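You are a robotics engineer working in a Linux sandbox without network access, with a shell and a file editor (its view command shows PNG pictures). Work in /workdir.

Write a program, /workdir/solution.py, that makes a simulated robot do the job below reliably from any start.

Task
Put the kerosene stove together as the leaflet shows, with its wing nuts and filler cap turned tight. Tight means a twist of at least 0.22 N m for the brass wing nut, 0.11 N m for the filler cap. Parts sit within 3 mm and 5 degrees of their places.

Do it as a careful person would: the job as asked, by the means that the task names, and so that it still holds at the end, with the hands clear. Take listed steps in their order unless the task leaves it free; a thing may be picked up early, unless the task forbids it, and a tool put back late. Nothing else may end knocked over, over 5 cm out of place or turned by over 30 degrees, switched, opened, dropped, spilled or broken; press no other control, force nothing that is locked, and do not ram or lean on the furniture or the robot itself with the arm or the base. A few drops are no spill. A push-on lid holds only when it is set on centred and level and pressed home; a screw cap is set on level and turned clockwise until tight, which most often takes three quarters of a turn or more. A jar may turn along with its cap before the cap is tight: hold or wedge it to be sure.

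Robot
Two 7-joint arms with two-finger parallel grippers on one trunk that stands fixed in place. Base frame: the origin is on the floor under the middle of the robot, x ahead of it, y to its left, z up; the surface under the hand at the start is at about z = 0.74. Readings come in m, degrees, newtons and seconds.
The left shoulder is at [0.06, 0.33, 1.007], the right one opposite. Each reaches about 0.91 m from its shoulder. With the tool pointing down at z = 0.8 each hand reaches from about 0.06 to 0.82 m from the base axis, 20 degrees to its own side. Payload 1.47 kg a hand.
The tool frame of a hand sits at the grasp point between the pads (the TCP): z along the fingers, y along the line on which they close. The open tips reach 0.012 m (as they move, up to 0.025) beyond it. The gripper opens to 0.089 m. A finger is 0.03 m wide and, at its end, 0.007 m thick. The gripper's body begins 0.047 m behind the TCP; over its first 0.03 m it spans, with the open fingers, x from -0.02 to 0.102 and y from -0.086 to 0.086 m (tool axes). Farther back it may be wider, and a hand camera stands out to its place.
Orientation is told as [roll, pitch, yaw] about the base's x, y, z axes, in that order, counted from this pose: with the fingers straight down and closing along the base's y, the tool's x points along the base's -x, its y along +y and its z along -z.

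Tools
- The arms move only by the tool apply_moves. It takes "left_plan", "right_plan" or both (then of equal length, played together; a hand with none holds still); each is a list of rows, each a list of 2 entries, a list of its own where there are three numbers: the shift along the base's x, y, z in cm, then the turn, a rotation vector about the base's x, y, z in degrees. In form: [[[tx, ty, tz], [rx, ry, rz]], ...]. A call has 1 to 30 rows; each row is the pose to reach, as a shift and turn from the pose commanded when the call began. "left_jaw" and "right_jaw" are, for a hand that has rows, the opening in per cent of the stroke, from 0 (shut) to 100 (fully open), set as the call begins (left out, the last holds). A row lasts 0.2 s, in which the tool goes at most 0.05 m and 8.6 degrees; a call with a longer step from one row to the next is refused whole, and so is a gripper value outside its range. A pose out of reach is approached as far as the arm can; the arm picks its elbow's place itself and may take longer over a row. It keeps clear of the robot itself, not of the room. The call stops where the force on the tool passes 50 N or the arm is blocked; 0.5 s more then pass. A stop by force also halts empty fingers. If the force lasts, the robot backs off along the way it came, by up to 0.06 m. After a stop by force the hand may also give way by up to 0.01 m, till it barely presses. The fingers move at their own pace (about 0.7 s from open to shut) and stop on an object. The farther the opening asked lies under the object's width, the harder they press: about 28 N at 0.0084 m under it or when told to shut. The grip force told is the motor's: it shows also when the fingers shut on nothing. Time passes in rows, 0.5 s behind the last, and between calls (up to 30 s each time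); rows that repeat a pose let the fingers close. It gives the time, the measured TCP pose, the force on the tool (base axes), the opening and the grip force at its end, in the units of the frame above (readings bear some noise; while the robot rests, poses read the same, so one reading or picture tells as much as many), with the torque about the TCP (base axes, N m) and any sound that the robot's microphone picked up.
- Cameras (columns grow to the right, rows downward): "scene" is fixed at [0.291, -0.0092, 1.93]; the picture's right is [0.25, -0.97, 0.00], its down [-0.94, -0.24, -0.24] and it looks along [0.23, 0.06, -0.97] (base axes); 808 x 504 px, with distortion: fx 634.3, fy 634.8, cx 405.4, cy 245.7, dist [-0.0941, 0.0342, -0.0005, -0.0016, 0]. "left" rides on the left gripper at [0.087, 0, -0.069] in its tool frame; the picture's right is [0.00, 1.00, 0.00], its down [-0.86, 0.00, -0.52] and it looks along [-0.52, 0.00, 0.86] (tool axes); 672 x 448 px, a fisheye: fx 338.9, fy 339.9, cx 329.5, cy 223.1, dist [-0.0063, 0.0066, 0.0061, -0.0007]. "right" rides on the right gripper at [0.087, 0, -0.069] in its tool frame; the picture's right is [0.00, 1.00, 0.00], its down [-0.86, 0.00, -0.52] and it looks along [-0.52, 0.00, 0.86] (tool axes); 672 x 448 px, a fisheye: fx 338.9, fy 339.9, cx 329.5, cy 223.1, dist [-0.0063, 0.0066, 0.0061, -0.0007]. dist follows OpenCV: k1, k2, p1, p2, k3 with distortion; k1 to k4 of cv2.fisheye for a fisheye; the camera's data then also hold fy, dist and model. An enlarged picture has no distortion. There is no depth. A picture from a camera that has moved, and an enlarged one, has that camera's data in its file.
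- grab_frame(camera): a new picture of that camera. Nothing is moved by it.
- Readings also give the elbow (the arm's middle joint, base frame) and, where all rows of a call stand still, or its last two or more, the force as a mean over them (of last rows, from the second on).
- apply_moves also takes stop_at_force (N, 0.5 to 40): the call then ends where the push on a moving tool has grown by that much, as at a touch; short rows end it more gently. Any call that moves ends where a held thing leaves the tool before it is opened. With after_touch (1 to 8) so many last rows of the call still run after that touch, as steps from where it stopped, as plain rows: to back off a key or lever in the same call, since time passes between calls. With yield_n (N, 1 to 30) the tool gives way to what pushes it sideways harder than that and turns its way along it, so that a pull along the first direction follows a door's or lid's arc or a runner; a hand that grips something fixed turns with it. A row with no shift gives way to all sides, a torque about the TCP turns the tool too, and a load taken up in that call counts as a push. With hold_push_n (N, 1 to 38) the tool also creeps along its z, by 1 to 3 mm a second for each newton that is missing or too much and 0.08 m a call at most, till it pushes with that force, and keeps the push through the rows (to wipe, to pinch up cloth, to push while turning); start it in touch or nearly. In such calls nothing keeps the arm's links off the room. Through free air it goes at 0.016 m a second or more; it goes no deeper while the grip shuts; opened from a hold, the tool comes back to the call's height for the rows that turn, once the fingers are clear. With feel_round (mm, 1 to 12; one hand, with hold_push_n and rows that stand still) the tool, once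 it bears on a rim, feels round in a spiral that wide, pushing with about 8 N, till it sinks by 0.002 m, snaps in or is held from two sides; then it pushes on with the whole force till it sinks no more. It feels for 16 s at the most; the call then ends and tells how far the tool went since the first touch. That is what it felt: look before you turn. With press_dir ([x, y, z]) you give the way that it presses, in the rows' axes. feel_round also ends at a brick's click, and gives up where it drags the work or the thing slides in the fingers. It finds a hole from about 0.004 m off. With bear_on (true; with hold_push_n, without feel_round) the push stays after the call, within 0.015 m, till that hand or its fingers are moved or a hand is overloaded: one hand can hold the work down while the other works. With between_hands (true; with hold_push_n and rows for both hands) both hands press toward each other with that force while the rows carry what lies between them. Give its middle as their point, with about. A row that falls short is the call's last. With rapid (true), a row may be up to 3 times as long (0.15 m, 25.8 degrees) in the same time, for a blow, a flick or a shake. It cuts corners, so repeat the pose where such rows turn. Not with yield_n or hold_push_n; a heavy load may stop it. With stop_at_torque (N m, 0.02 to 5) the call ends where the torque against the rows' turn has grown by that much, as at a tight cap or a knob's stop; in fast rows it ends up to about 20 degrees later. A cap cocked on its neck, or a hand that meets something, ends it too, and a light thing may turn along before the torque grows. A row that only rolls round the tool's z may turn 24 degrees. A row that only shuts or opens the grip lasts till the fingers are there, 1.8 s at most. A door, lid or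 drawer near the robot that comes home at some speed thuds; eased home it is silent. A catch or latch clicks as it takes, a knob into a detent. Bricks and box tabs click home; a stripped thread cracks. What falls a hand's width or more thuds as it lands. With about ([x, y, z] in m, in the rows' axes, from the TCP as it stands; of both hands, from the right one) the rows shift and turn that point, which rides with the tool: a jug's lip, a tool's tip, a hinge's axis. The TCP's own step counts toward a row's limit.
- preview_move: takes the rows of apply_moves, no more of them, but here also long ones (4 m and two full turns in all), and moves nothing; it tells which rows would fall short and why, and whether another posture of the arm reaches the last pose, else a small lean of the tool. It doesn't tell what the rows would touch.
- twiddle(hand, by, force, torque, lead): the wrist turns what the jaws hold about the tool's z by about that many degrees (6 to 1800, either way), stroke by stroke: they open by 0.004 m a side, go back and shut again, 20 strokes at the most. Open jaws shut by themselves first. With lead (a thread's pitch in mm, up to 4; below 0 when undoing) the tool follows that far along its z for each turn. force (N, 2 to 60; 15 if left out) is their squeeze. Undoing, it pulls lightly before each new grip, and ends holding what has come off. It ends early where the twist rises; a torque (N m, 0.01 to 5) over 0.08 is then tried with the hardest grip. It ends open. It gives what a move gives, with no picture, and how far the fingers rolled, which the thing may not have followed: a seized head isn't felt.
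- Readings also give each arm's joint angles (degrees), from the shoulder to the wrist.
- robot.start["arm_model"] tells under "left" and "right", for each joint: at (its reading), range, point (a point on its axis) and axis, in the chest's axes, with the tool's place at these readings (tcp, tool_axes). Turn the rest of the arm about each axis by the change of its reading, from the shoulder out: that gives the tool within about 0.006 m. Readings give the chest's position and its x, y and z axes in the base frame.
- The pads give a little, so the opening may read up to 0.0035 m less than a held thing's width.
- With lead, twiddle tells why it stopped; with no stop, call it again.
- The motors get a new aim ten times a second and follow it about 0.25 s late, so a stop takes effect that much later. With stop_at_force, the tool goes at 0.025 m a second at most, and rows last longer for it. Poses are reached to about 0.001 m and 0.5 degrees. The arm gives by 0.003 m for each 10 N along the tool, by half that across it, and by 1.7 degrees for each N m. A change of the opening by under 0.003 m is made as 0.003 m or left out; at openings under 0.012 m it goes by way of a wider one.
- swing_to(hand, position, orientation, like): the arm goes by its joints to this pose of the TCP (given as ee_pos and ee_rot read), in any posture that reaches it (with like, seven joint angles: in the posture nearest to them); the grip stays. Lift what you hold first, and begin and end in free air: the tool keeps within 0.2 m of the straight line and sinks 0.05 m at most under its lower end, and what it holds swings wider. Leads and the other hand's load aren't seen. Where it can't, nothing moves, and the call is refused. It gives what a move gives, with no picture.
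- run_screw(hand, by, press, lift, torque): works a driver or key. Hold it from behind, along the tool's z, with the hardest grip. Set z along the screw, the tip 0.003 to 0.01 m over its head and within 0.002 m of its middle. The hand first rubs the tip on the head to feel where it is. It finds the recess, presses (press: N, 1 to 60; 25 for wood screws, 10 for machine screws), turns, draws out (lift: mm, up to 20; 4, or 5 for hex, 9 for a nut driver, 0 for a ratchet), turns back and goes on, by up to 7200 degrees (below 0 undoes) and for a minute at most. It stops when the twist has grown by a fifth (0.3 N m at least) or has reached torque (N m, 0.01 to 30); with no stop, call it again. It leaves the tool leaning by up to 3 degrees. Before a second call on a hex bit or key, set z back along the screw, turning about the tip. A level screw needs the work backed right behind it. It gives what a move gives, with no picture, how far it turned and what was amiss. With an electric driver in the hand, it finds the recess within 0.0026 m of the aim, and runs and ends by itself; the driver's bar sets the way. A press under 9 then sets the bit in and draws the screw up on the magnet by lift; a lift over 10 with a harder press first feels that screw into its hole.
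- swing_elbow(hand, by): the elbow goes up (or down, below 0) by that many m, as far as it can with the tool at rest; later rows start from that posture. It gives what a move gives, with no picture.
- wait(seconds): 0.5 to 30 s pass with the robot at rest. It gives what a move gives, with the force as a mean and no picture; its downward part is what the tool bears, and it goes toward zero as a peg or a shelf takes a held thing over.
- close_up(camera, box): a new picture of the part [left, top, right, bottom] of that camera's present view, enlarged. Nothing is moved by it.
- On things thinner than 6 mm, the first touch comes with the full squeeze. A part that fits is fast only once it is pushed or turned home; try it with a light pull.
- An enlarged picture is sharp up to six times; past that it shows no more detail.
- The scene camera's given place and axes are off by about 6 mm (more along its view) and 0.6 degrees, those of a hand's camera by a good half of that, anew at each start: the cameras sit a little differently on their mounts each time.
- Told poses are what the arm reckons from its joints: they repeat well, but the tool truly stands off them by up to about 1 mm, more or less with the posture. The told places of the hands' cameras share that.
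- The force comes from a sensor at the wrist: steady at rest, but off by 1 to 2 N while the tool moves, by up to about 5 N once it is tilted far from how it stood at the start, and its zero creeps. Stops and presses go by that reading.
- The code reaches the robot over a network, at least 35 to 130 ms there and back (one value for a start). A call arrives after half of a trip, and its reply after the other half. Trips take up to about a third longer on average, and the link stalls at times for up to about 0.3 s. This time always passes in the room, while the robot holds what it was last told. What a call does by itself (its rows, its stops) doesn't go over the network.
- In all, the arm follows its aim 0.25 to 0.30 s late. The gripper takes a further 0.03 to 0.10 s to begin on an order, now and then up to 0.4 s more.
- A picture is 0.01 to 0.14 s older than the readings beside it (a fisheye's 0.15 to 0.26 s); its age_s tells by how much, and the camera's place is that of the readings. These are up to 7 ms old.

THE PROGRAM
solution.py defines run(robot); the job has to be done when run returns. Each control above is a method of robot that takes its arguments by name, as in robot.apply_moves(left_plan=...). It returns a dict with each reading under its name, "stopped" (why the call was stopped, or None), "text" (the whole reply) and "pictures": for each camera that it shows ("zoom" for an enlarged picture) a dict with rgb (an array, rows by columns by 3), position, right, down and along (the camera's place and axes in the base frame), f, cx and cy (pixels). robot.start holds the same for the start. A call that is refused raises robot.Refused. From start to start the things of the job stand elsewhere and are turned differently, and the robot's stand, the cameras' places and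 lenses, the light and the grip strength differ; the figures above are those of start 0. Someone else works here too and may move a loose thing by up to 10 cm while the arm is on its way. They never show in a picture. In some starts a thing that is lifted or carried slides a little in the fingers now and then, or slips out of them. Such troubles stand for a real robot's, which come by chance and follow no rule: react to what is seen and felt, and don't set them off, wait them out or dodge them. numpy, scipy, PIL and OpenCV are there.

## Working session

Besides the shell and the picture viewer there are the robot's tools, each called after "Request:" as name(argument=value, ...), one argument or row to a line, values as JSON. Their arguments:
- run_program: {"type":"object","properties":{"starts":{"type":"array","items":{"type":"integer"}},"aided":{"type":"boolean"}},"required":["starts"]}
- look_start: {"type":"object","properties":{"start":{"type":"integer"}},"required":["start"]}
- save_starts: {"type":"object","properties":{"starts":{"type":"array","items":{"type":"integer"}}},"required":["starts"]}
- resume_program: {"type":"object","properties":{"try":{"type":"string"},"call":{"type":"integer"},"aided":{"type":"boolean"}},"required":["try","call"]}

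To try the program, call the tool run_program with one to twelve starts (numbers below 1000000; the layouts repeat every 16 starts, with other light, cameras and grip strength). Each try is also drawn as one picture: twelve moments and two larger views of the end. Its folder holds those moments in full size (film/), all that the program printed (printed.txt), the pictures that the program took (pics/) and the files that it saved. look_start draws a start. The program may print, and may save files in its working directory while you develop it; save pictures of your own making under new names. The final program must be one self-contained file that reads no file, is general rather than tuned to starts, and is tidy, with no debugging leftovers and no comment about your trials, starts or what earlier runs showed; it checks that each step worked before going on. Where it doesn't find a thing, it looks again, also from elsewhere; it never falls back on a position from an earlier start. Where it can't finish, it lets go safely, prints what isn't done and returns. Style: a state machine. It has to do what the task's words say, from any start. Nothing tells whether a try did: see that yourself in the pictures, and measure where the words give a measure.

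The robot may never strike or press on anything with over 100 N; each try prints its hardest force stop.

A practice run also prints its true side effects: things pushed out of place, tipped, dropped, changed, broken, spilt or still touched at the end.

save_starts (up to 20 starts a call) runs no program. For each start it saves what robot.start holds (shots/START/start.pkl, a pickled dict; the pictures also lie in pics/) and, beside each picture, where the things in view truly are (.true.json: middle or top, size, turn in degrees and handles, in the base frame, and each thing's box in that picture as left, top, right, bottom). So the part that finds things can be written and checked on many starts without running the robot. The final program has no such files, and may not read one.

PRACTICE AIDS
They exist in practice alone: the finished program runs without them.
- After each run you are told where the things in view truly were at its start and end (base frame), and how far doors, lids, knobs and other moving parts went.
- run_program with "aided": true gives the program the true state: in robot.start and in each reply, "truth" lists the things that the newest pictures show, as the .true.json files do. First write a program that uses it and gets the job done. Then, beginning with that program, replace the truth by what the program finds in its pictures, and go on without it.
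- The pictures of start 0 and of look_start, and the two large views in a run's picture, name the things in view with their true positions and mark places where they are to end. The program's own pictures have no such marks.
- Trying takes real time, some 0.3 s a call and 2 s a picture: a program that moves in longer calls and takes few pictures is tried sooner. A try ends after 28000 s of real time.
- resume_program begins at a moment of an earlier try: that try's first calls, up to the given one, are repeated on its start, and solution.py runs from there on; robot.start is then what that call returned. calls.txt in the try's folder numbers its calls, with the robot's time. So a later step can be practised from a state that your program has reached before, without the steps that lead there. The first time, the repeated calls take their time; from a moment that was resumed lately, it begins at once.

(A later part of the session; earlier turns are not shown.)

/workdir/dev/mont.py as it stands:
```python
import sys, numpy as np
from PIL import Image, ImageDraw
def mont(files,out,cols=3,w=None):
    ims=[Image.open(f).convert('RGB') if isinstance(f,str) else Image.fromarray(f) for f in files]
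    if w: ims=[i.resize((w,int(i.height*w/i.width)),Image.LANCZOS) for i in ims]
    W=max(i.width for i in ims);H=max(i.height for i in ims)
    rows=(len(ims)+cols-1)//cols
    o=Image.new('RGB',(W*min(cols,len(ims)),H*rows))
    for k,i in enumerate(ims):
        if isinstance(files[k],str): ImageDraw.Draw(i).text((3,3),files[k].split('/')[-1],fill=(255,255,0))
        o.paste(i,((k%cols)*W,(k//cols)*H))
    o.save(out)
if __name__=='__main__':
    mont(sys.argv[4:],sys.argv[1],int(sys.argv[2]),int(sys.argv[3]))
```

```bash
cd /workdir && cat src/c_vision.py
```

```text
# ------------------------------------------------------------------------------------------------ vision

class View:
    """A picture, with the pose of its camera and of the hand that carries it."""

    def __init__(self, picture, hand, mount, white):
        axes = np.array([picture["right"], picture["down"], picture["along"]]).T
        self.told = frame(picture["position"])
        self.told[:3, :3] = Rotation.from_matrix(axes).as_matrix()
        self.pose = self.told @ mount
        self.hand, self.white = hand, white
        self.focal = np.array([picture["f"], picture.get("fy", picture["f"])])
        self.centre = np.array([picture["cx"], picture["cy"]])
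        self.fisheye = np.array(picture["dist"]) if picture.get("model") == "fisheye" else None
        self.rgb = picture["rgb"]
        self.size = np.array(self.rgb.shape[1::-1])
        self.tones = cv2.GaussianBlur(np.sqrt(self.rgb.astype(np.float32) / 255), (0, 0), 0.8)

    @property
    def eye(self):
        return self.pose[:3, 3]

    def open_field(self):
        """1 where the picture shows the room, 0 where the hand or the lens's rim is in the way."""
        field = (cv2.blur(self.rgb.max(2), (5, 5)) > 3).astype(np.uint8)
        for solid in self.hand.shape.solids:
            pixels = self.project(carry(self.hand.pose, solid.skin(0.02)))
            cv2.fillConvexPoly(field, cv2.convexHull(np.clip(pixels, -3000, 3000).astype(np.int32)), 0)
        return cv2.erode(field, np.ones((9, 9), np.uint8), borderValue=0).astype(np.float32)

    def pixels(self, seen):
        """Where points given in the camera's frame lie in the picture."""
        if self.fisheye is None:
            return seen[..., :2] / np.maximum(seen[..., 2:], 1e-6) * self.focal + self.centre
        aside = np.maximum(length(seen[..., :2]), 1e-12)
        angle = np.arctan2(aside, seen[..., 2])
        angle = angle * np.polyval([*self.fisheye[::-1], 1], np.minimum(angle, 1.3) ** 2)
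        return seen[..., :2] * (angle / aside)[..., None] * self.focal + self.centre

    def project(self, points):
        return self.pixels((points - self.eye) @ self.pose[:3, :3])

    def inside(self, pixels, border=2):
        return ((pixels > border) & (pixels < self.size - 1 - border)).all(-1)

    @staticmethod
    def sample(image, pixels):
        return cv2.remap(image, pixels.astype(np.float32), None, cv2.INTER_LINEAR)

    def visible_edges(self, thing, others):
        """The thing's edge points and tangents, in its own frame, that nothing hides from this camera."""
        eye = carry(inverse(thing.pose), self.eye[None])[0]
        edges = np.vstack([thing.shape.edges] + [flank.outline(eye) for flank in thing.shape.flanks])
        points = carry(thing.pose, edges[:, :3])
        return edges[self.inside(self.project(points)) & ~hidden(points, self.eye, (thing, self.hand, *others))]

    def contrast(self, poses, edges):
        """For each of the poses, how much more the picture changes across the edges than along them."""
        pixels = self.project(carry(poses, edges[:, :3]))
        along = unit(self.project(carry(poses, edges[:, :3] + 0.1 * MM * edges[:, 3:])) - pixels)
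        reach = max(1.2, 0.8 * MM * self.focal[0] / length(poses[0, :3, 3] - self.eye))
        across, lengthwise = (length(self.sample(self.tones, pixels + way) - self.sample(self.tones, pixels - way))
                              for way in (reach * along[..., ::-1] * (1, -1), reach * along))
        return (self.sample(self.open_field, pixels) * (np.minimum(across, 0.25) - np.minimum(lengthwise, 0.25))).mean(1)

    def trace(self, placed, edges, reach):
        """Looks across each edge point, up to reach to either side, for the picture's own edge."""
        seen = carry(placed, edges[:, :3])
        pixels = self.pixels(seen)
        along = unit(self.pixels(carry(placed, edges[:, :3] + 0.1 * MM * edges[:, 3:])) - pixels)
        normals = along[:, ::-1] * (1, -1)
        scale = self.focal[0] / np.median(length(seen))
        wide = max(2.0, reach * scale)
        steps = np.arange(-math.ceil(wide) - 1.5, math.ceil(wide) + 1.6, 0.5)
        lines = pixels[:, None] + steps[:, None] * normals[:, None]
        profile = sum(self.sample(self.tones, lines + aside * along[:, None]) for aside in (-1.5, 0, 1.5)) / 3
        contrast, steps = length(profile[:, 4:] - profile[:, :-4]), steps[2:-2]
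        before, here, after = contrast[:, :-2], contrast[:, 1:-1], contrast[:, 2:]
        peaks = np.where((here > before) & (here >= after), np.sqrt(here), 0)
        best = np.arange(len(edges)), np.argmax(peaks * np.exp(-(steps[1:-1] / wide) ** 2), 1)
        bend = np.minimum(before[best] - 2 * here[best] + after[best], -1e-6)
        offsets = steps[1:-1][best[1]] + 0.25 * (before[best] - after[best]) / bend
        found = (peaks[best] ** 2 > 0.025) & self.inside(pixels, wide + 3)
        return pixels + offsets[:, None] * normals, normals, found, scale


@dataclass
class Match:
    """How well a fitted model lies on the picture: the share and number of its edge points that do, of those shown."""
    share: float
    count: int
    shown: int


def solve(thing, views, others, place, spread, reaches, guides=None):
    """Fits parameters so that the thing's edges fall on those of the views.

    place(x) gives the thing's pose in each camera's frame, spread how far each parameter may be from zero,
    reaches how far from the model an edge is looked for in each round. The first round looks at the guides, if given.
    """
    spread = np.array(spread, float)
    x = np.zeros(len(spread))
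    match = Match(0.0, 0, 0)
    for reach in reaches:
        traced, total = [], 0
        for index, (view, placed) in enumerate(zip(views, guides or place(x * spread))):
            edges = view.visible_edges(thing.at(view.pose @ placed), others)
            if len(edges):
                pixels, normals, found, scale = view.trace(placed, edges, reach)
                noise = max(0.5, 0.15 * MM * scale)
                traced.append((index, edges[found, :3], pixels[found], normals[found] / noise))
                total += len(edges)

        def misfit(trial):
            poses = place(trial * spread)
            return np.concatenate([np.zeros(0)] + [dot(views[index].pixels(carry(poses[index], points)) - pixels, normals)
                                                   for index, points, pixels, normals in traced])

        errors, guides = misfit(x), None
        slopes = np.stack([(misfit(x + 0.01 * axis) - errors) / 0.01 for axis in np.eye(len(x))], 1)
        change = np.zeros(len(x))
        for tolerance in np.geomspace(np.percentile(np.r_[np.abs(errors), 0], 75) + 4 * reach / MM, 1.0, 7):
            weights = 0.25 / (1 + ((errors + slopes @ change) / tolerance) ** 2) ** 1.5
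            change = -np.linalg.solve(slopes.T * weights @ slopes + np.eye(len(x)), slopes.T * weights @ errors + x)
        x += change
        count = int((np.abs(misfit(x)) < 2).sum())
        match = Match(count / max(total, 1), count, total)
    return x * spread, match


SEEN, CLEAR = 0.4, 0.7
ON_TABLE = (10 * MM, 10 * MM, 0.1 * MM, 0.05, 0.05, 10)
FINE = np.array([2, 1.2, 0.7, 0.5]) * MM
COARSE = np.r_[4 * MM, 3 * MM, FINE]


def fit(thing, views, others=(), spread=ON_TABLE, about=None, reaches=FINE):
    """The thing's pose as the views show it, free by spread along and about the axes of the frame about.

    The model's size is a little free too, so that a small error in it isn't taken for a change of distance.
    """
    about = frame(thing.position) if about is None else about
    rest = inverse(about) @ thing.pose
    cameras = [inverse(view.pose) @ about for view in views]
    middle = frame(thing.shape.middle)

    def place(x):
        pose = twist(x[:6]) @ rest @ middle @ np.diag([1 + x[6]] * 3 + [1]) @ inverse(middle)
        return [camera @ pose for camera in cameras]

    x, match = solve(thing, views, others, place, [*spread, 0.3 * MM / thing.shape.reach], reaches)
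    pose = about @ twist(x[:6]) @ rest
    if not thing.shape.period:
        pose = pose @ frame(yaw=-bearing((inverse(thing.pose) @ pose)[:3, 0]))
    return pose, match


def best_fit(thing, poses, *arguments):
    """The best of the fits that begin at each of the poses."""
    return max((fit(thing.at(pose), *arguments) for pose in poses), key=lambda fitted: fitted[1].share * fitted[1].count)


def best_shift(thing, view, others, half):
    """The thing, shifted along the table by up to half either way, to where its edges lie on the most contrast."""
    edges = view.visible_edges(thing, others)
    if not len(edges):
        return thing
    steps = span(-half, half, 1.3 * MM)
    poses = frame(np.array(list(itertools.product(steps, steps, [0])))) @ thing.pose
    return thing.at(poses[np.argmax(view.contrast(poses, edges[::1 + len(edges) // 400]))])


def fit_mount(thing, views, others, mount):
    """The way a hand's camera sits on its mount, from views of one thing from several sides."""
    about = frame(thing.position)
    rest = inverse(about) @ thing.pose

    def place(x):
        pose, seat = about @ twist(x[:6]) @ rest, mount @ twist(x[6:12])
        return [inverse(view.told @ seat @ twist(play)) @ pose for view, play in zip(views, x[12:].reshape(-1, 6))]

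    spread = [10 * MM, 10 * MM, 0.3 * MM, 0.03, 0.03, 5] + [3 * MM, 3 * MM, 6 * MM] + [0.5] * 3
    spread += ([0.2 * MM] * 3 + [0.03] * 3) * len(views)
    guides = [inverse(view.pose) @ fit(best_shift(thing, view, others, 0.02), [view], others,
                                       (5 * MM, 5 * MM, 8 * MM, 1, 1, 1.5), reaches=COARSE)[0] for view in views]
    x, match = solve(thing, views, others, place, spread, np.r_[MM, FINE], guides)
    return about @ twist(x[:6]) @ rest, mount @ twist(x[6:12]), match


def ramp(values, low, high):
    return np.clip((values - low) / (high - low), 0, 1)


COLOURS = {
    "green": lambda red, blue, light: ramp(-red, 0.1, 0.3),
    "red": lambda red, blue, light: ramp(red, 0.4, 0.65),
    "brass": lambda red, blue, light: ramp(-blue, 0.12, 0.45) * ramp(-red, -0.5, -0.35),
    "wood": lambda red, blue, light: ramp(red, 0.04, 0.11) * ramp(-blue, 0.0, 0.08) * ramp(-red, -0.45, -0.35),
    "black": lambda red, blue, light: ramp(-light, 0.4, 0.9) * ramp(-np.abs(red), -0.3, -0.15),
    "table": lambda red, blue, light: (ramp(-np.abs(red), -0.17, -0.1) * ramp(-np.abs(blue), -0.16, -0.08)
                                       * ramp(light, -0.8, -0.55)),
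}


@dataclass
class Looks:
    """How a part shows from above: round edges and a coloured band at one level (all in mm).

    The same colour just beyond the band counts against it, by the factor apart.
    """
    level: float
    circles: tuple = ()
    colour: str = None
    band: tuple = (0, 0)
    half_length: float = 0
    apart: float = 1


LOOKS = {
    "tank": Looks(98, (27, 41, 64)),
    "plate": Looks(7, (62, 120), "green", (66, 116)),
    "pan ring": Looks(10, (54, 72), "black", (56, 70)),
    "chimney": Looks(84, (57, 60)),
    "wide sleeve": Looks(78, (43, 46)),
    "narrow sleeve": Looks(68, (23, 26)),
    "spreader": Looks(9, (28,), "brass", (0, 26)),
    "rack": Looks(28, (), "wood", (0, 23), half_length=97),
    "cap": Looks(17, (15,), "red", (0, 14)),
    "dipstick": Looks(8, (), "red", (0, 7), apart=2.5),
    "nut": Looks(9, (), "brass", (0, 8)),
}
CELL = 2 * MM


def table_colour(views):
    """The colour that one camera gives to the bare table."""
    points = np.array(list(itertools.product(span(0.3, 0.8, 0.01), span(-0.45, 0.45, 0.01), [TABLE])))
    colours = np.vstack([view.sample(view.rgb, pixels[view.inside(pixels)][None])[0]
                         for view in views for pixels in [view.project(points)]]) + 4.0
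    ratio = colours[:, 1] / colours[:, 0]
    plain = colours[(ratio > 0.72) & (ratio < 1.15)]
    return np.median(plain[plain[:, 1] > np.percentile(plain[:, 1], 35)], 0)


def coloured(rgb, white, colour):
    """How much each pixel has the colour, from 0 to 1, judged against the table's."""
    red, green, blue = np.moveaxis(np.log((rgb + np.float32(4)) / white.astype(np.float32)), -1, 0)
    return COLOURS[colour](red - green, blue - green, green)


def from_above(views, window, level):
    """For each view, the window of a level plane as it shows from straight above, and the weight of each cell."""
    cells = np.stack(np.meshgrid(*(np.arange(low, high, CELL) for low, high in zip(*window)), [TABLE + level],
                                 indexing="ij"), -1)[:, :, 0].astype(np.float32)
    for view in views:
        pixels = view.project(cells)
        weight = view.sample(view.open_field, pixels) * (view.focal[0] / length(cells - view.eye) ** 2) ** 2
        if weight.any():
            shrink = max(0.3, 0.4 * CELL * view.focal[0] / (view.eye[2] - TABLE - level))
            yield view, view.sample(cv2.GaussianBlur(view.rgb, (0, 0), shrink), pixels), weight.astype(np.float32)


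def votes(looks, views, window):
    """How much each cell of the window looks like the part's middle, and the best turn of a long part there."""
    sums, total = 0, 1e-3
    for view, rgb, weight in from_above(views, window, looks.level * MM):
        tones = np.sqrt(rgb / np.float32(255))
        down, right = (cv2.Sobel(tones, -1, dx, 1 - dx) / 8 for dx in (0, 1))
        strength = dot(down, down) + dot(right, right) + 0.02 ** 2
        layers = [(dot(down, down) - dot(right, right)) / strength, 2 * dot(down, right) / strength,
                  coloured(rgb, view.white, looks.colour) if looks.colour else 0 * weight]
        sums, total = sums + np.array(layers) * weight, total + weight
    if np.isscalar(sums):
        return np.zeros((1, 1)), np.zeros((1, 1))
    layers = (sums / total).astype(np.float32)
    extent = int((max([*looks.circles, looks.band[1]]) + looks.half_length + 16) * MM / CELL)
    x, y = np.mgrid[-extent:extent + 1, -extent:extent + 1] * CELL / MM

    def spread(layer, kernel):
        return cv2.filter2D(layer, -1, kernel.astype(np.float32), borderType=cv2.BORDER_CONSTANT)

    parts, turns = [], np.zeros(layers[0].shape)
    if looks.circles:
        rings = sum(np.exp(-((np.hypot(x, y) - radius) / 1.5) ** 2) for radius in looks.circles)
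        angle = 2 * np.arctan2(y, x)
        parts.append(spread(layers[0], rings * np.cos(angle) / rings.sum())
                     + spread(layers[1], rings * np.sin(angle) / rings.sum()))
    if looks.colour:
        yaws, scores = np.arange(0, 180 if looks.half_length else 1, 4), []
        for cos, sin in (polar(1, yaw) for yaw in yaws):
            radius = np.hypot(np.maximum(np.abs(x * cos + y * sin) - looks.half_length, 0), y * cos - x * sin)
            band = (radius >= looks.band[0]) & (radius <= looks.band[1])
            rim = (radius > looks.band[1] + 5) & (radius < looks.band[1] + 14)
            scores.append(spread(layers[2], band / band.sum() - looks.apart * rim / rim.sum()))
        parts.append(np.max(scores, 0))
        turns = yaws[np.argmax(scores, 0)]
    return np.prod(np.maximum(parts, 0), 0) ** (1 / len(parts)), turns


def resting(kind):
    """The pose of a part that lies on the table, relative to the spot under the middle that it is found by."""
    return LYING_DIPSTICK if kind == "dipstick" else np.eye(4)


def best_turn(thing, spot, views, others, yaws):
    """The turn about the spot at which the thing's edges lie on the most contrast, and it lies in no other thing."""
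    rest = inverse(spot) @ thing.pose
    above = carry(inverse(thing.pose), thing.position[None] + (0, 0, 9))[0]
    edges = np.vstack([thing.shape.edges] + [flank.outline(above) for flank in thing.shape.flanks])
    poses = spot @ frame(yaw=yaws) @ rest
    skins = carry(poses, thing.shape.skin[::len(thing.shape.skin) // 50])
    score = -sum(1.0 * (other.distance(skins, 0.0).min(1) < -3 * MM) for other in others)
    return poses[np.argmax(score + sum(view.contrast(poses, edges) for view in views))]


def clearest(views, point, others, count=3):
    """The views that show the point best."""
    def sharpness(view):
        pixel = view.project(point[None])
        shown = (view.inside(pixel, 15)[0] and view.sample(view.open_field, pixel[None])[0, 0] > 0.5
                 and not hidden(point[None], view.eye, others)[0])
        return shown * view.focal[0] * (view.eye[2] - point[2]) / length(view.eye - point) ** 2
    return sorted((view for view in views if sharpness(view) > 0), key=sharpness, reverse=True)[:count]


def search(kind, views, others, window, count=1):
    """The likeliest things of a kind that stand or lie within the window, best first, each with its score."""
    looks, shape = LOOKS[kind], SHAPES[kind]
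    border = int((shape.radius + 0.015) / CELL)
    window = np.array(window) + np.array([[-1], [1]]) * border * CELL
    scores, turns = votes(looks, views, window)
    scores[:border] = scores[-border:] = scores[:, :border] = scores[:, -border:] = 0
    found = []
    for _ in range(count + 6):
        cell = np.unravel_index(np.argmax(scores), scores.shape)
        vote = float(scores[cell])
        if vote < 0.06 or (len(found) >= count and vote < 0.6 * found[count - 1][0]):
            break
        cv2.circle(scores, (int(cell[1]), int(cell[0])), int(max(0.022, 0.6 * shape.radius) / CELL), 0, -1)
        spot = frame((*(window[0] + CELL * np.array(cell)), TABLE), yaw=turns[cell])
        thing = Thing(kind, shape, spot @ resting(kind))
        near = [other for other in others if length(other.position - thing.position) < 0.45]
        chosen = clearest(views, spot[:3, 3] + (0, 0, looks.level * MM), near)
        if not chosen or any(other.distance(spot[None, :3, 3] + (0, 0, 2 * MM))[0] < 2 * MM for other in near):
            continue
        if (shape.period or lean(thing.pose) > 45) and not looks.half_length:
            thing.pose = best_turn(thing, spot, chosen, near, np.arange(0, shape.period or 360, 1.5))
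        reaches = np.r_[np.clip(shape.radius / 15, 2 * MM, 8 * MM), 3 * MM, FINE]
        thing.pose, match = fit_on_table(thing, chosen, near, reaches)
        if any(other.distance(thing.skin).min() < -4 * MM for other in near):
            continue
        found = sorted(found + [(vote * math.sqrt(match.share), thing)], key=lambda entry: -entry[0])
    return found[:count]


def fit_on_table(thing, views, others, reaches=FINE):
    """The pose of a thing that rests on the table."""
    if thing.kind == "rack":
        poses = [thing.pose @ frame((x * MM, 0, 0)) for x in (0, -5, 5, -10, 10)]
        return best_fit(thing, poses, views, others, ON_TABLE, None, reaches)
    if thing.kind != "dipstick":
        return fit(thing, views, others, reaches=reaches)
    head = frame(carry(thing.pose, np.array([[0, 0, 42.25 * MM]]))[0], yaw=bearing(thing.pose[:3, 2]))
    return fit(thing, views, others, (5 * MM, 5 * MM, 0.2 * MM, 0.01, 1.5, 10), head, reaches)


def find_near(thing, views, others):
    """The pose of a thing that rests on the table within some millimetres of where it is thought to be."""
    fits = [fit_on_table(thing, views, others, COARSE)]
    about = frame(thing.middle)
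    for heading, yaw in itertools.product(range(0, 360, 90), (-8, 8)):
        if fits[-1][1].share < CLEAR:
            start = about @ frame((*polar(4 * MM, heading + 5 * yaw), 0), yaw=yaw) @ inverse(about) @ thing.pose
            fits.append(fit_on_table(thing.at(start), views, others, COARSE))
    return max(fits, key=lambda fitted: fitted[1].share)


def search_stove(stove, parts, view, others):
    """The pose of a stove that was moved, found by the highest of its parts that are round about its middle."""
    landmark = max((part for part in parts if part.shape.radius > 0.04), key=lambda part: part.top[2])
    looks = replace(LOOKS[landmark.kind], level=LOOKS[landmark.kind].level + (landmark.position[2] - TABLE) / MM)
    window = np.array(around(stove.position, 0.27))
    scores = votes(looks, [view], window)[0]
    spot = window[0] + CELL * np.array(np.unravel_index(np.argmax(scores), scores.shape))
    poses = frame((*spot, TABLE), yaw=bearing(stove.pose[:3, 0]) + np.arange(-30, 31, 5))
    return best_fit(stove, poses, [view], others, ON_TABLE, frame((*spot, TABLE)), COARSE)


def wicks_in(rack, views, others):
    """The wicks that stand in the rack, whose holes lie toward one of its ends."""
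    def stocked(yaw):
        wicks = [Thing("wick", SHAPES["wick"], rack.pose @ frame(yaw=yaw) @ frame(np.array(hole) * MM))
                 for hole in RACK_HOLES]
        spread = (MM, MM, 0.1 * MM, 0.1, 0.1, 0.1)
        fits = [fit(wick, clearest(views, wick.middle + (0, 0, 0.02), others), others, spread) for wick in wicks]
        return [(wick, match.share) for wick, (_, match) in zip(wicks, fits) if match.share >= SEEN]
    return [wick for wick, _ in max(stocked(0), stocked(180), key=lambda stock: sum(share for _, share in stock))]
```

```bash
cd /workdir && ls dev runs | head -150 | tr '\n' ' '; echo; cat dev/build.sh dev/hooks.py dev/ed.py dev/mock.py dev/rv.py dev/last.sh dev/seg.sh
```

```text
dev: ba.py build.sh cal.py cal2.py cal33.pk cal34.pk cal35.pk cal36.pk cal38.pk cal39.pk cal40.pk cal43.pk cal44.pk cal45.pk cal46.pk cal47.pk col.py dbg1.py det.py e1.py e10.py e11.py e12.py e13.py e14.py e15.py e16.py e17.py e18.py e2.py e20.py e21.py e22.py e3.py e4.py e5.py e6.py e7.py e8.py e9.py ed.py fitdip.py fitprof.py fitw.py fitw2.py gv.py hooks.py kin.py last.sh lay.py lay2.py layout0.pk layout1.pk layout10.pk layout11.pk layout2.pk layout3.pk layout4.pk layout5.pk layout6.pk layout7.pk layout8.pk layout9.pk lib.py m1.txt m2.txt map.py mock.py mont.py o.png old_task.py pk.py pv.py rv.py seg.sh sv.py t.py t1.py t2.py top.py vis.py xlib.py  runs: 002_start0 003_start0 004_start0 005_start0 006_start0 007_start0 008_start0 009_start0 010_start0 011_start0 012_start0 013_start0 014_start16 014_start17 014_start18 014_start19 014_start20 014_start21 014_start22 014_start23 014_start24 014_start25 014_start26 014_start27 015_start0 016_start0 017_start0 018_start0 019_start0 020_start0 021_start0 022_start0 023_start0 024_start0 025_start0 026_start0 027_start0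 028_start0 028_start5 030_start5 031_start33 031_start34 031_start35 031_start36 031_start38 031_start39 031_start40 031_start43 031_start44 031_start45 031_start46 031_start47 032_start33 032_start35 033_start33 033_start36 034_start33 034_start36 035_start33 035_start40 
#!/bin/bash
# build.sh extra.py : library + experiment
cd /workdir
cat src/[a-y]_*.py > dev/lib.py
cat dev/lib.py "$@" > solution.py


# ---- development hooks
import pickle as _pk, time as _time, sys as _sys, os as _os, builtins as _bi, traceback as _tb
np.set_printoptions(precision=4,suppress=True,linewidth=170)
_log=open('log.txt','w',buffering=1); _n=[0]; _t0=_time.time(); _B=[None]
def log(*a): _bi.print(*a,file=_log)
def print(*a):
    log('>>',*a)
    if not a[0].startswith('Done'): _bi.print(f'#{_n[0]}',*a)
def mm(p): return (np.asarray(p)*1000).round(1)
_call=Link.call
def _f(v,d=1,k=1): return ','.join(f'{x*k:.{d}f}' for x in v)
def _logged(self,control,**k):
    r=_call(self,control,**k); _n[0]+=1
    if control in('grab_frame','close_up'): return r
    side='left' if 'left_plan' in k or k.get('hand')=='left' else 'right' if 'right_plan' in k or k.get('hand')=='right' else getattr(self,'side','left'); self.side=side
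    g=lambda n:r.get(f'{side}_{n}')
    opts=' '.join(f"{a.split('_')[-1]}={b:.3g}" if isinstance(b,float) else f"{a.split('_')[-1]}={b}" for a,b in k.items() if 'plan' not in a and a not in('like','position','orientation','hand'))
    st=(r['stopped'] or ''); st=st.split('): ')[-1][:26] if st else ''
    log(f"#{_n[0]} t{r['time']:.0f} {side[0]}{len(k.get(side+'_plan',[])) or control} {opts} P{_f(g('ee_pos'),1,1000)} R{_f(g('ee_rot'))} F{_f(g('ft_force'))} T{_f(g('wrist_torque'),2)} w{g('width')*1000:.1f}/{g('grip_force'):.0f} {st}",*[f'SOUND {v}' for a,v in r.items() if 'sound' in a],'| q',_f(g('joint angles'),0))
    return r
Link.call=_logged
def overlay(name,v,things,others=(),scale=1):
    im=cv2.resize(v.rgb,None,fx=scale,fy=scale,interpolation=cv2.INTER_CUBIC)
    for t in things:
        e=v.visible_edges(t,[o for o in others if o is not t])
        for u in v.project(carry(t.pose,e[:,:3])): cv2.circle(im,tuple((((u+0.5)*scale-0.5)*16).round().astype(int).tolist()),12,(0,255,255),-1,cv2.LINE_AA,4)
    cv2.imwrite(f'o{_n[0]:04d}_{name.replace(" ","_")}.jpg',im[...,::-1])
class _P(_pk.Pickler):
    def persistent_id(s,o):
        if isinstance(o,type) and globals().get(o.__name__) is o and o.__module__==Link.__module__: return ('c',o.__name__)
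        if isinstance(o,Shape):
            for k,v in SHAPES.items():
                if v is o: return ('s',k)
        if isinstance(o,Seat): return ('l',(LEAFLET+[ON_THE_TABLE]).index(o))
        if o is s.robot: return ('r',0)
        if isinstance(o,np.ndarray) and o.size>50000: return ('n',0)
class _U(_pk.Unpickler):
    def persistent_load(s,p): return globals()[p[1]] if p[0]=='c' else SHAPES[p[1]] if p[0]=='s' else (LEAFLET+[ON_THE_TABLE])[p[1]] if p[0]=='l' else None if p[0]=='n' else s.robot
def save(b,name):
    with open(f'{name}.pkl','wb') as f:
        p=_P(f); p.robot=b.link.robot; p.dump((b,_n[0]))
def restore(path,robot):
    u=_U(open('/workdir/runs/'+path+'.pkl','rb')); u.robot=robot
    b,_n[0]=u.load(); b.link.readings.update(robot.start); _B[0]=b
    for a in b.arms:
        if length(a.aim[:3,3]-a.pose[:3,3])>0.003: log('REPLAY DIVERGED',desc(a.aim),desc(a.pose)); a.aim=a.pose
    return b
def desc(p): return f"[{_f(p[:3,3],1,1000)} | {_f(Rotation.from_matrix(p[:3,:3]).as_euler('xyz',degrees=True))}]"
Match.__repr__=lambda m:f'M({m.share:.2f},{m.count})'
def shot(a,name,half=0.045,z=0.02):
    v=a.look(carry(a.pose,np.array([[0,-half,z],[0,half,z]]))); cv2.imwrite(f's{_n[0]:04d}_{name}.jpg',v.rgb[...,::-1]); return v
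def _state(name):
    f=getattr(Builder,name)
    def g(self):
        _B[0]=self; c=_time.process_time()
        if name=='plan': save(self,f'p{_n[0]:04d}')
        log('==',name,self.seats[0].kind if self.seats else '',f'real {_time.time()-_t0:.0f}')
        r=f(self); e=self.errand
        if name=='plan' and r is State.FETCH: log('  errand',e.thing.kind,e.arm.side,'seat' if e.seat is not ON_THE_TABLE else 'RELAY '+desc(e.goal),f'{e.effort:.1f}',_f(tool_angles(e.thing.pose@e.grip.pose),0),'->',_f(tool_angles(self.target@e.grip.pose),0),f'cpu {_time.process_time()-c:.0f}')
        return r
    setattr(Builder,name,g)
for _s in State:
    if _s is not State.END: _state(_s.value)
_depth=[0]; _solve=solve; _x=[None]
def solve(*a):
    r=_solve(*a); _x[0]=r[0]; return r
def _traced(name):
    f=globals()[name]
    def g(thing,*a,**k):
        _depth[0]+=1
        try: r=f(thing,*a,**k)
        finally: _depth[0]-=1
        if not _depth[0]:
            who=_sys._getframe(1).f_code.co_name
            if who=='locate': who=_sys._getframe(2).f_code.co_name
            if name=='search': log('  search',who,thing,[(round(s,2),desc(t.pose)) for s,t in r])
            elif name=='fit_mount': log('  mount',desc(r[0]),desc(r[1]),r[2])
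            elif name=='wicks_in': log('  wicks',[_f(w.position[:2],0,1000) for w in r])
            else:
                views=a[1] if name=='best_fit' else [a[1]] if name=='search_stove' else a[0]; d=step_between(thing.pose,r[0]); R=np.eye(3)
                if who=='look_at_load': R=views[0].hand.pose[:3,:3]
                log(f'  {name} {who} {thing.kind} {r[1]} d{_f(d[0]@R,1,1000)} r{_f(d[1]@R)} s{_x[0][6]*100:.1f}')
                if who!='review' or r[1].share<SEEN: overlay(f'{who}_{thing.kind}',views[0],[thing.at(r[0])],[o for o in _B[0].bench.things if o is not thing and not(thing.kind==o.kind and thing.kind in SLID) and not(thing.shape is not SHAPES[thing.kind] and o in _B[0].bench.holders)])
        return r
    globals()[name]=g
for _s in ('fit','best_fit','fit_on_table','find_near','search_stove','search','fit_mount','wicks_in'): _traced(_s)
def sub(path, old, new, count=1):
    path='/workdir/'+path
    s=open(path).read()
    assert s.count(old)>=1, (path, old[:70])
    assert count!=1 or s.count(old)==1, ('multi', path, old[:70])
    open(path,'w').write(s.replace(old,new))
def between(path, start, end, new):
    path='/workdir/'+path
    s=open(path).read()
    assert s.count(start)==1, ('start', s.count(start), start)
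    i=s.index(start); j=s.index(end,i+1) if end else len(s)
    open(path,'w').write(s[:i]+new+s[j:])
G,P,V,A,B,L,T=('src/'+n+'.py' for n in 'a_geometry b_parts c_vision d_arm e_bench f_planner g_task'.split())
# offline planning bench: ideal arms
import sys, pickle, json, time, os
sys.path.insert(0,'/workdir/dev')
from lib import *
np.set_printoptions(precision=3,suppress=True,linewidth=170)
class Fake:
    class Refused(Exception): pass
    def __init__(s,start): s.start=start
def put(b,a,pose,w=None):
    a.aim=pose; b.link.readings[a.side+'_ee_pos']=pose[:3,3]; b.link.readings[a.side+'_ee_rot']=tool_angles(pose)
    if w is not None: b.link.readings[a.side+'_width']=w
def layout(s):
    b=Builder(Fake(pickle.load(open(f'/workdir/shots/0/start.pkl','rb')))); B=b.bench
    B.things=[Thing(k,SHAPES[k],p) for k,p in pickle.load(open(f'/workdir/dev/layout{s}.pk','rb'))]
    for w in B.all('wick'): B.holders[w]=B.all('rack')[0]
    for a in b.arms: put(b,a,a.rest_pose)
    B.stake_out(footprint(*B.things))
    return b
def route(B,a,goal,w): return B.route(a,np.array([a.aim,goal]),lambda p:B.clearance(p,w,B.obstacles(a),a.load))
def play(b,name):
    B=b.bench; out=[]; cpu=0; n=0
    while b.seats and n<40:
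        seat=b.seats[0]; t0=time.time(); n+=1
        try: e=b.planner.next_errand(seat)
        except Trouble as t:
            out.append(f'FAIL {t}'); b.seats.pop(0)
            if 'tank' in str(t): break
            [B.forget(x) for x in B.loose(seat.kind)[:1]]; continue
        a,th=e.arm,e.thing; t1=time.time()-t0
        for o in b.arms:
            if o is not a: put(b,o,o.rest_pose)
        h=shifted(th.pose@e.grip.pose,z=e.grip.lift); r1=route(B,a,h,e.grip.opening); put(b,a,h,e.grip.width)
        a.load=Load(th,inverse(e.grip.pose),e.grip); h2=shifted(e.goal@e.grip.pose,z=e.seat.hover*MM); r2=route(B,a,h2,e.grip.width) if th.kind not in('tank','rack') else 1; a.load=None
        put(b,a,h2,e.grip.release); d=length(e.goal[:2,3]-th.position[:2]); B.put(th,e.goal); B.holders.pop(th,None)
        tilt=180-lean(h)
        o=f"{th.kind[:4]}:{a.side[0]}{e.effort:.1f}"+(f"/{tilt:.0f}°" if tilt>2 else '')+(f">{180-lean(h2):.0f}°" if abs(180-lean(h2)-tilt)>2 else '')+('' if r1 is not None and r2 is not None else ' NOROUTE')+(f' cpu{t1:.0f}' if t1>3 else '')
        if e.seat is ON_THE_TABLE: o=f'[{o} by {d*1000:.0f}]'
        else:
            B.holders[th]=B.tank; b.seats.pop(0)
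            if seat.thread:
                try: a,hi,lo=b.planner.turning_room(th,th.position+(0,0,(seat.thread.slack+seat.thread.tips+2)*MM+0.024),seat.thread); o+=f'({a.side[0]}{hi-lo:.0f})'
                except Trouble as t: o+=' FAIL turn'
        out.append(o)
    print(name,' '.join(out),flush=True)
if __name__=='__main__':
    for s in map(int,sys.argv[1:]): play(layout(s),s)
# views of a run, by call number, rebuilt from its log and pics
import sys, json, glob, re, os, pickle
sys.path.insert(0,'/workdir/dev')
from lib import *
from PIL import Image
from mont import mont
np.set_printoptions(precision=2,suppress=True,linewidth=170)
def desc(p): return f"[{(p[:3,3]*1000).round(1)} | {Rotation.from_matrix(p[:3,:3]).as_euler('xyz',degrees=True).round(1)}]"
def pose_of(t):
    a,b=t.split('|'); return frame(np.array(a.split(','),float)/1000,*np.array(b.split(','),float))
class Run:
    def __init__(s,name):
        s.d=d='/workdir/runs/'+name; s.log=open(d+'/log.txt').read().splitlines()
        calls=[int(l.split()[0]) for l in open(d+'/calls.txt') if l.split()[-1] in('grab_frame','close_up')]
        files=[f[:-4] for f in sorted(glob.glob(d+('/kept' if os.path.isdir(d+'/kept') else '/pics')+'/*.png'),key=lambda f:int(os.path.basename(f).split('_')[0])) if not os.path.basename(f).startswith('000_')]
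        s.files=dict(zip(calls,files)); s.calls=calls; s.moves=[]; s.mounts={}; side=None
        for l in s.log:
            m=re.match(r'#(\d+) t\d+ ([lr])\S* .*?P(\S+) R(\S+) .* w([\d.]+)/',l)
            if m: side=m[2]; s.moves.append((int(m[1]),side,tool_pose(np.array(m[3].split(','),float)/1000,*np.array(m[4].split(','),float)),float(m[5])/1000))
            m=re.match(r'\s*mount \[(.*?)\] \[(.*?)\]',l)
            if m: s.mounts[side]=pose_of(m[2]); s.tank=pose_of(m[1])
        s.white={}
        if len(calls)>=10:
            for k,cs in (('l',calls[:5]),('r',calls[5:10])): s.white[k]=table_colour([s.view(c) for c in cs])
    def view(s,n):
        f=s.files[n]; j=json.load(open(f+'.json')); j['rgb']=np.array(Image.open(f+'.png').convert('RGB')); j.setdefault('f',j.get('fx'))
        _,side,pose,w=[m for m in s.moves if m[0]<n][-1]
        return View(j,Thing('hand',hand_shape(w),pose),s.mounts.get(side,np.eye(4)),s.white.get(side))
    def survey(s): return [s.view(c) for c in s.calls[:10]]
def draw(v,things,others=(),scale=1):
    im=cv2.resize(v.rgb,None,fx=scale,fy=scale,interpolation=cv2.INTER_CUBIC)
    for t in things:
        e=v.visible_edges(t,[o for o in others if o is not t])
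        for u in v.project(carry(t.pose,e[:,:3])): cv2.circle(im,tuple((((u+0.5)*scale-0.5)*16).round().astype(int).tolist()),18,(0,255,255),-1,cv2.LINE_AA,4)
    return im
#!/bin/bash
# last.sh [grep pattern] : log of the newest run, without joints
d=${D:-$(ls -d /workdir/runs/* | tail -1)}; echo $d; grep -E "${1:-.}" $d/log.txt | sed -E 's/ *\| q .*//; s/ +/ /g' | cut -c1-${2:-200}
#!/bin/bash
# seg.sh dir from to [width]: log between call numbers
awk -v a=$2 -v b=$3 '/^#[0-9]+ /{n=substr($1,2)+0} n>=a&&n<=b' /workdir/runs/$1/log.txt | sed -E 's/ *\| q .*//; s/ +/ /g; s/-0\.0+([, ])/0\1/g; s/([ ,RFTdrs])0\.0+([, ])/\10\2/g' | grep -vE "${X:-^$}" | cut -c1-${4:-140}
```

```bash
cd /workdir && cat dev/e22.py dev/e21.py dev/e20.py dev/top.py; tail -30 runs/035_start40/printed.txt
```

```text
def run(robot):
    b=Builder(robot); b.survey(); b.seats=[]; B=b.bench; p=B.all('plate')[0]; home=p.position.copy()
    radial=lambda roll:pinches((0, 0, 1), 1, 58, 65, (0,), frame((0, -90 * MM, 0.7 * MM), roll=roll))
    for n,roll in enumerate([0,-0.7,-1.5,0.4]*4):
        GRIPS['plate']=(radial(roll),range(0,360,20))
        e=b.errand=b.planner.errand(p,p.pose[None],grips=None); arm=e.arm
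        if n>=8: e.grip=e.grip.turned(20)
        try:
            while b.fetch() is not State.PICK: pass
            goal=p.pose@e.grip.pose
            arm.line_up(shifted(goal,z=0.012)); arm.touch(shifted(goal,z=-0.005)); arm.set_jaws(0); w=arm.opening; base=arm.aim; T=arm.reading('wrist_torque'); F=arm.reading('ft_force')
            ok=lambda:abs(arm.opening-w)<0.0012
            arm.follow([shifted(base,z=z*MM) for z in (1,2,4,7,10,14,18,22,25,25)]); score=0+ok()
            for h in (20,48):
                if ok(): arm.follow([shifted(base,z=(25+z*h)*MM) for z in (1,1,0,0,1,0,1,0,0,0)]); score+=ok()
            for h in (90,140):
                if ok(): arm.follow([shifted(base,z=(25+z*h)*MM) for z in (1,1,0,0,1,1,0,0,0)],rapid=True); score+=ok()
            log('=====',roll,'yaw',round(wrap(arm.yaw-bearing(p.pose[:3,0]),20),1),'R',tool_angles(base).round(1),'w',round(w*1000,1),round(arm.opening*1000,1),'F',F[2],'T',round(length(T[:2]),2),'score',score)
            if arm.opening>0.05: arm.touch(shifted(base,z=0.001),8)
            arm.set_jaws(0.066); arm.rise(0.09)
        except Trouble as t: log('>>',t)
        if score<5:
            v=arm.look(); f=search('plate',[v],B.others(p),around(p.position,0.08))
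            if f: p.pose=f[0][1].pose

def run(robot):
    b=Builder(robot); b.survey()
    if b.bench.tank.position[0]>0.6:
        b.seats=LEAFLET[:2]; b.run(State.SEEK); return
    b.seats=[]
    def aim(self,f=Builder.aim):
        arm=self.errand.arm
        for k in range(2):
            arm.follow([shifted(arm.aim,z=z) for z in (0.04,0.08,0.08,0.04,0,0,0.04,0.08,0.04,0)]); self.link.call('wait',seconds=15)
        return f(self)
    Builder.aim=aim
    for d in (0,5,-5,10,-10):
        if not b.bench.all('plate'): break
        p=b.bench.all('plate')[0]; e=b.errand=b.planner.errand(p,p.pose[None]); e.grip=e.grip.turned(d); b.setbacks=0; b.run(State.FETCH)

def run(robot):
    b=Builder(robot); b.seats=[LEAFLET[i] for i in (0,6,7)]; b.run()
from mock import *
from mont import mont
def top(b,extra=()):
    im=np.full((380,640,3),255,np.uint8); f=lambda p:np.c_[(0.72-p[:,1])*470,(0.92-p[:,0])*470].astype(np.int32)
    cv2.polylines(im,[f(b.bench.outline)],True,(180,180,180))
    for t in b.bench.things:
        cv2.polylines(im,[f(footprint(t))],True,(0,0,0)); 
        if t.kind!='wick': cv2.putText(im,t.kind[:4],tuple(f(t.position[None])[0].tolist()),0,0.4,(200,0,0))
    for p in f(carry(b.bench.tank.pose,np.c_[POSTS,[0]*3]*MM)): cv2.circle(im,tuple(p.tolist()),4,(0,120,0),-1)
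    for a in b.arms: cv2.circle(im,tuple(f(a.shoulder[None])[0].tolist()),int(POST_REACH*470),(0,0,255))
    for e in extra: cv2.polylines(im,[f(e)],True,(255,0,255))
    return im
if __name__=='__main__': mont([top(layout(int(s))) for s in sys.argv[1:]],'dev/o.png',2)
```

```bash
cd /workdir && for d in runs/031_* runs/032_*; do echo -n "$d "; for k in spreader "wide sleeve" plate "pan ring"; do awk -v k="== pick $k" 'index($0,k)==1{f=1} f&&/jaw=0 /{match($0,/w[0-9.]+\/[0-9]+/); printf "%s ", substr($0,RSTART,RLENGTH); f=0}' $d/log.txt; echo -n "| "; done; echo; done; grep -h ===== runs/035_*/log.txt | cut -c1-120
```

```text
runs/031_start33 w14.8/28 | w5.2/27 w5.5/27 | w57.7/27 w57.7/27 w59.2/27 w59.2/28 w59.2/27 w59.2/27 w57.7/28 | | 
runs/031_start34 | | | | 
runs/031_start35 | | | | 
runs/031_start36 w14.7/28 | w5.1/27 | w14.4/28 w59.2/28 w5.1/27 w57.6/28 | w6.1/28 | 
runs/031_start38 | | | | 
runs/031_start39 | | | | 
runs/031_start40 w14.4/27 | w5.1/26 | w33.6/27 w59.2/26 w59.2/26 | w6.1/27 | 
runs/031_start43 | | | | 
runs/031_start44 w14.8/28 | w5.2/27 | w33.6/28 w57.5/28 | | 
runs/031_start45 | | | | 
runs/031_start46 | | | | 
runs/031_start47 | | | | 
runs/032_start33 | | | | 
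runs/032_start35 | | | | 
===== 0 yaw -0.1 R [ 0.1 -0.  73.7] w 57.1 0.0 F 6.1 T 0.46 score 2
===== -0.7 yaw -0.3 R [-0.7 -0.1 73.2] w 57.7 0.0 F 3.9 T 0.61 score 4
===== -1.5 yaw 0.1 R [-1.4 -0.  73.1] w 57.7 0.0 F 3.8 T 0.08 score 4
===== 0.4 yaw 0.1 R [ 0.  -0.  71.7] w 57.1 0.0 F 4.1 T 0.24 score 4
===== 0 yaw -0.1 R [ 0.1  0.  69.1] w 57.1 0.0 F 5.0 T 0.22 score 4
===== -0.7 yaw -0.5 R [-0.6  0.  69.7] w 57.7 0.0 F 5.1 T 0.09 score 4
===== -1.5 yaw -0.2 R [-2.5  0.1 88.9] w 3.5 2.3 F 8.6 T 0.1 score 3
===== 0.4 yaw 0.1 R [ 0.6 -0.  88.9] w 3.5 2.3 F 12.1 T 0.23 score 1
===== 0 yaw -0.1 R [  0.    0.1 168.7] w 57.1 0.0 F 3.3 T 0.3 score 2
===== -0.7 yaw -0.1 R [ -0.5  -0.1 109. ] w 57.7 0.0 F 5.3 T 0.29 score 4
===== -1.5 yaw -0.3 R [ -1.3  -0.  107.1] w 57.7 0.0 F 5.8 T 0.56 score 4
===== 0.4 yaw 0.3 R [  0.3  -0.  -12.9] w 57.1 0.0 F 4.3 T 0.49 score 1
===== 0 yaw 0.0 R [  0.   -0.  -12.9] w 57.1 0.0 F 1.4 T 0.59 score 4
===== -0.7 yaw -0.2 R [ -0.1  -0.  107.5] w 57.1 0.0 F 7.3 T 0.89 score 4
===== -1.5 yaw -0.1 R [ -1.3  -0.2 111.7] w 57.7 0.0 F 5.8 T 0.37 score 3
===== 0.4 yaw -0.1 R [  0.2   0.1 112. ] w 57.1 0.0 F 5.8 T 0.43 score 1
===== 0 yaw -0.0 R [ 0.  -0.2 60.5] w 57.6 57.3 F 4.3 T 0.07 score 5
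===== -0.7 yaw 0.2 R [-0.7  0.3 61. ] w 57.6 57.3 F 4.7 T 0.92 score 5
===== -1.5 yaw -0.0 R [-1.8  0.3 60.9] w 57.6 57.6 F 4.6 T 0.65 score 5
===== 0.4 yaw -0.2 R [ 0.3 -0.2 60.2] w 57.3 57.3 F 2.6 T 0.4 score 5
===== 0 yaw 0.4 R [-0.1 -0.  60.1] w 57.6 0.0 F 3.4 T 0.46 score 1
===== -0.7 yaw -0.2 R [-0.4  0.1 59.6] w 57.6 57.3 F 5.1 T 0.28 score 5
===== -1.5 yaw 0.2 R [-1.5 -0.1 59.8] w 57.6 57.6 F 4.6 T 0.3 score 5
===== 0.4 yaw -0.2 R [-0.1  0.1 59.8] w 57.3 57.3 F 5.3 T 0.54 score 5
===== 0 yaw 0.1 R [ 0. -0. 80.] w 57.3 57.3 F 5.3 T 0.55 score 5
===== -0.7 yaw 0.2 R [-0.6  0.3 80.1] w 57.6 57.6 F 2.7 T 0.21 score 5
===== -1.5 yaw -0.0 R [-1.4 -0.  80.3] w 57.6 57.6 F 3.7 T 0.21 score 5
===== 0.4 yaw 0.0 R [-0.1 -0.  80.3] w 57.6 0.0 F 5.4 T 0.23 score 4
===== 0 yaw -0.0 R [   0.1   -0.  -117.2] w 57.3 0.0 F 3.4 T 0.21 score 4
===== -0.7 yaw 0.4 R [  -0.6   -0.  -117.5] w 57.6 0.0 F 5.1 T 0.5 score 4
===== -1.5 yaw -0.2 R [ -1.5  -0.1 -37.9] w 57.6 57.6 F 3.9 T 0.28 score 5
===== 0.4 yaw 0.2 R [   0.2   -0.1 -117.9] w 57.3 0.0 F 2.1 T 0.48 score 4
```

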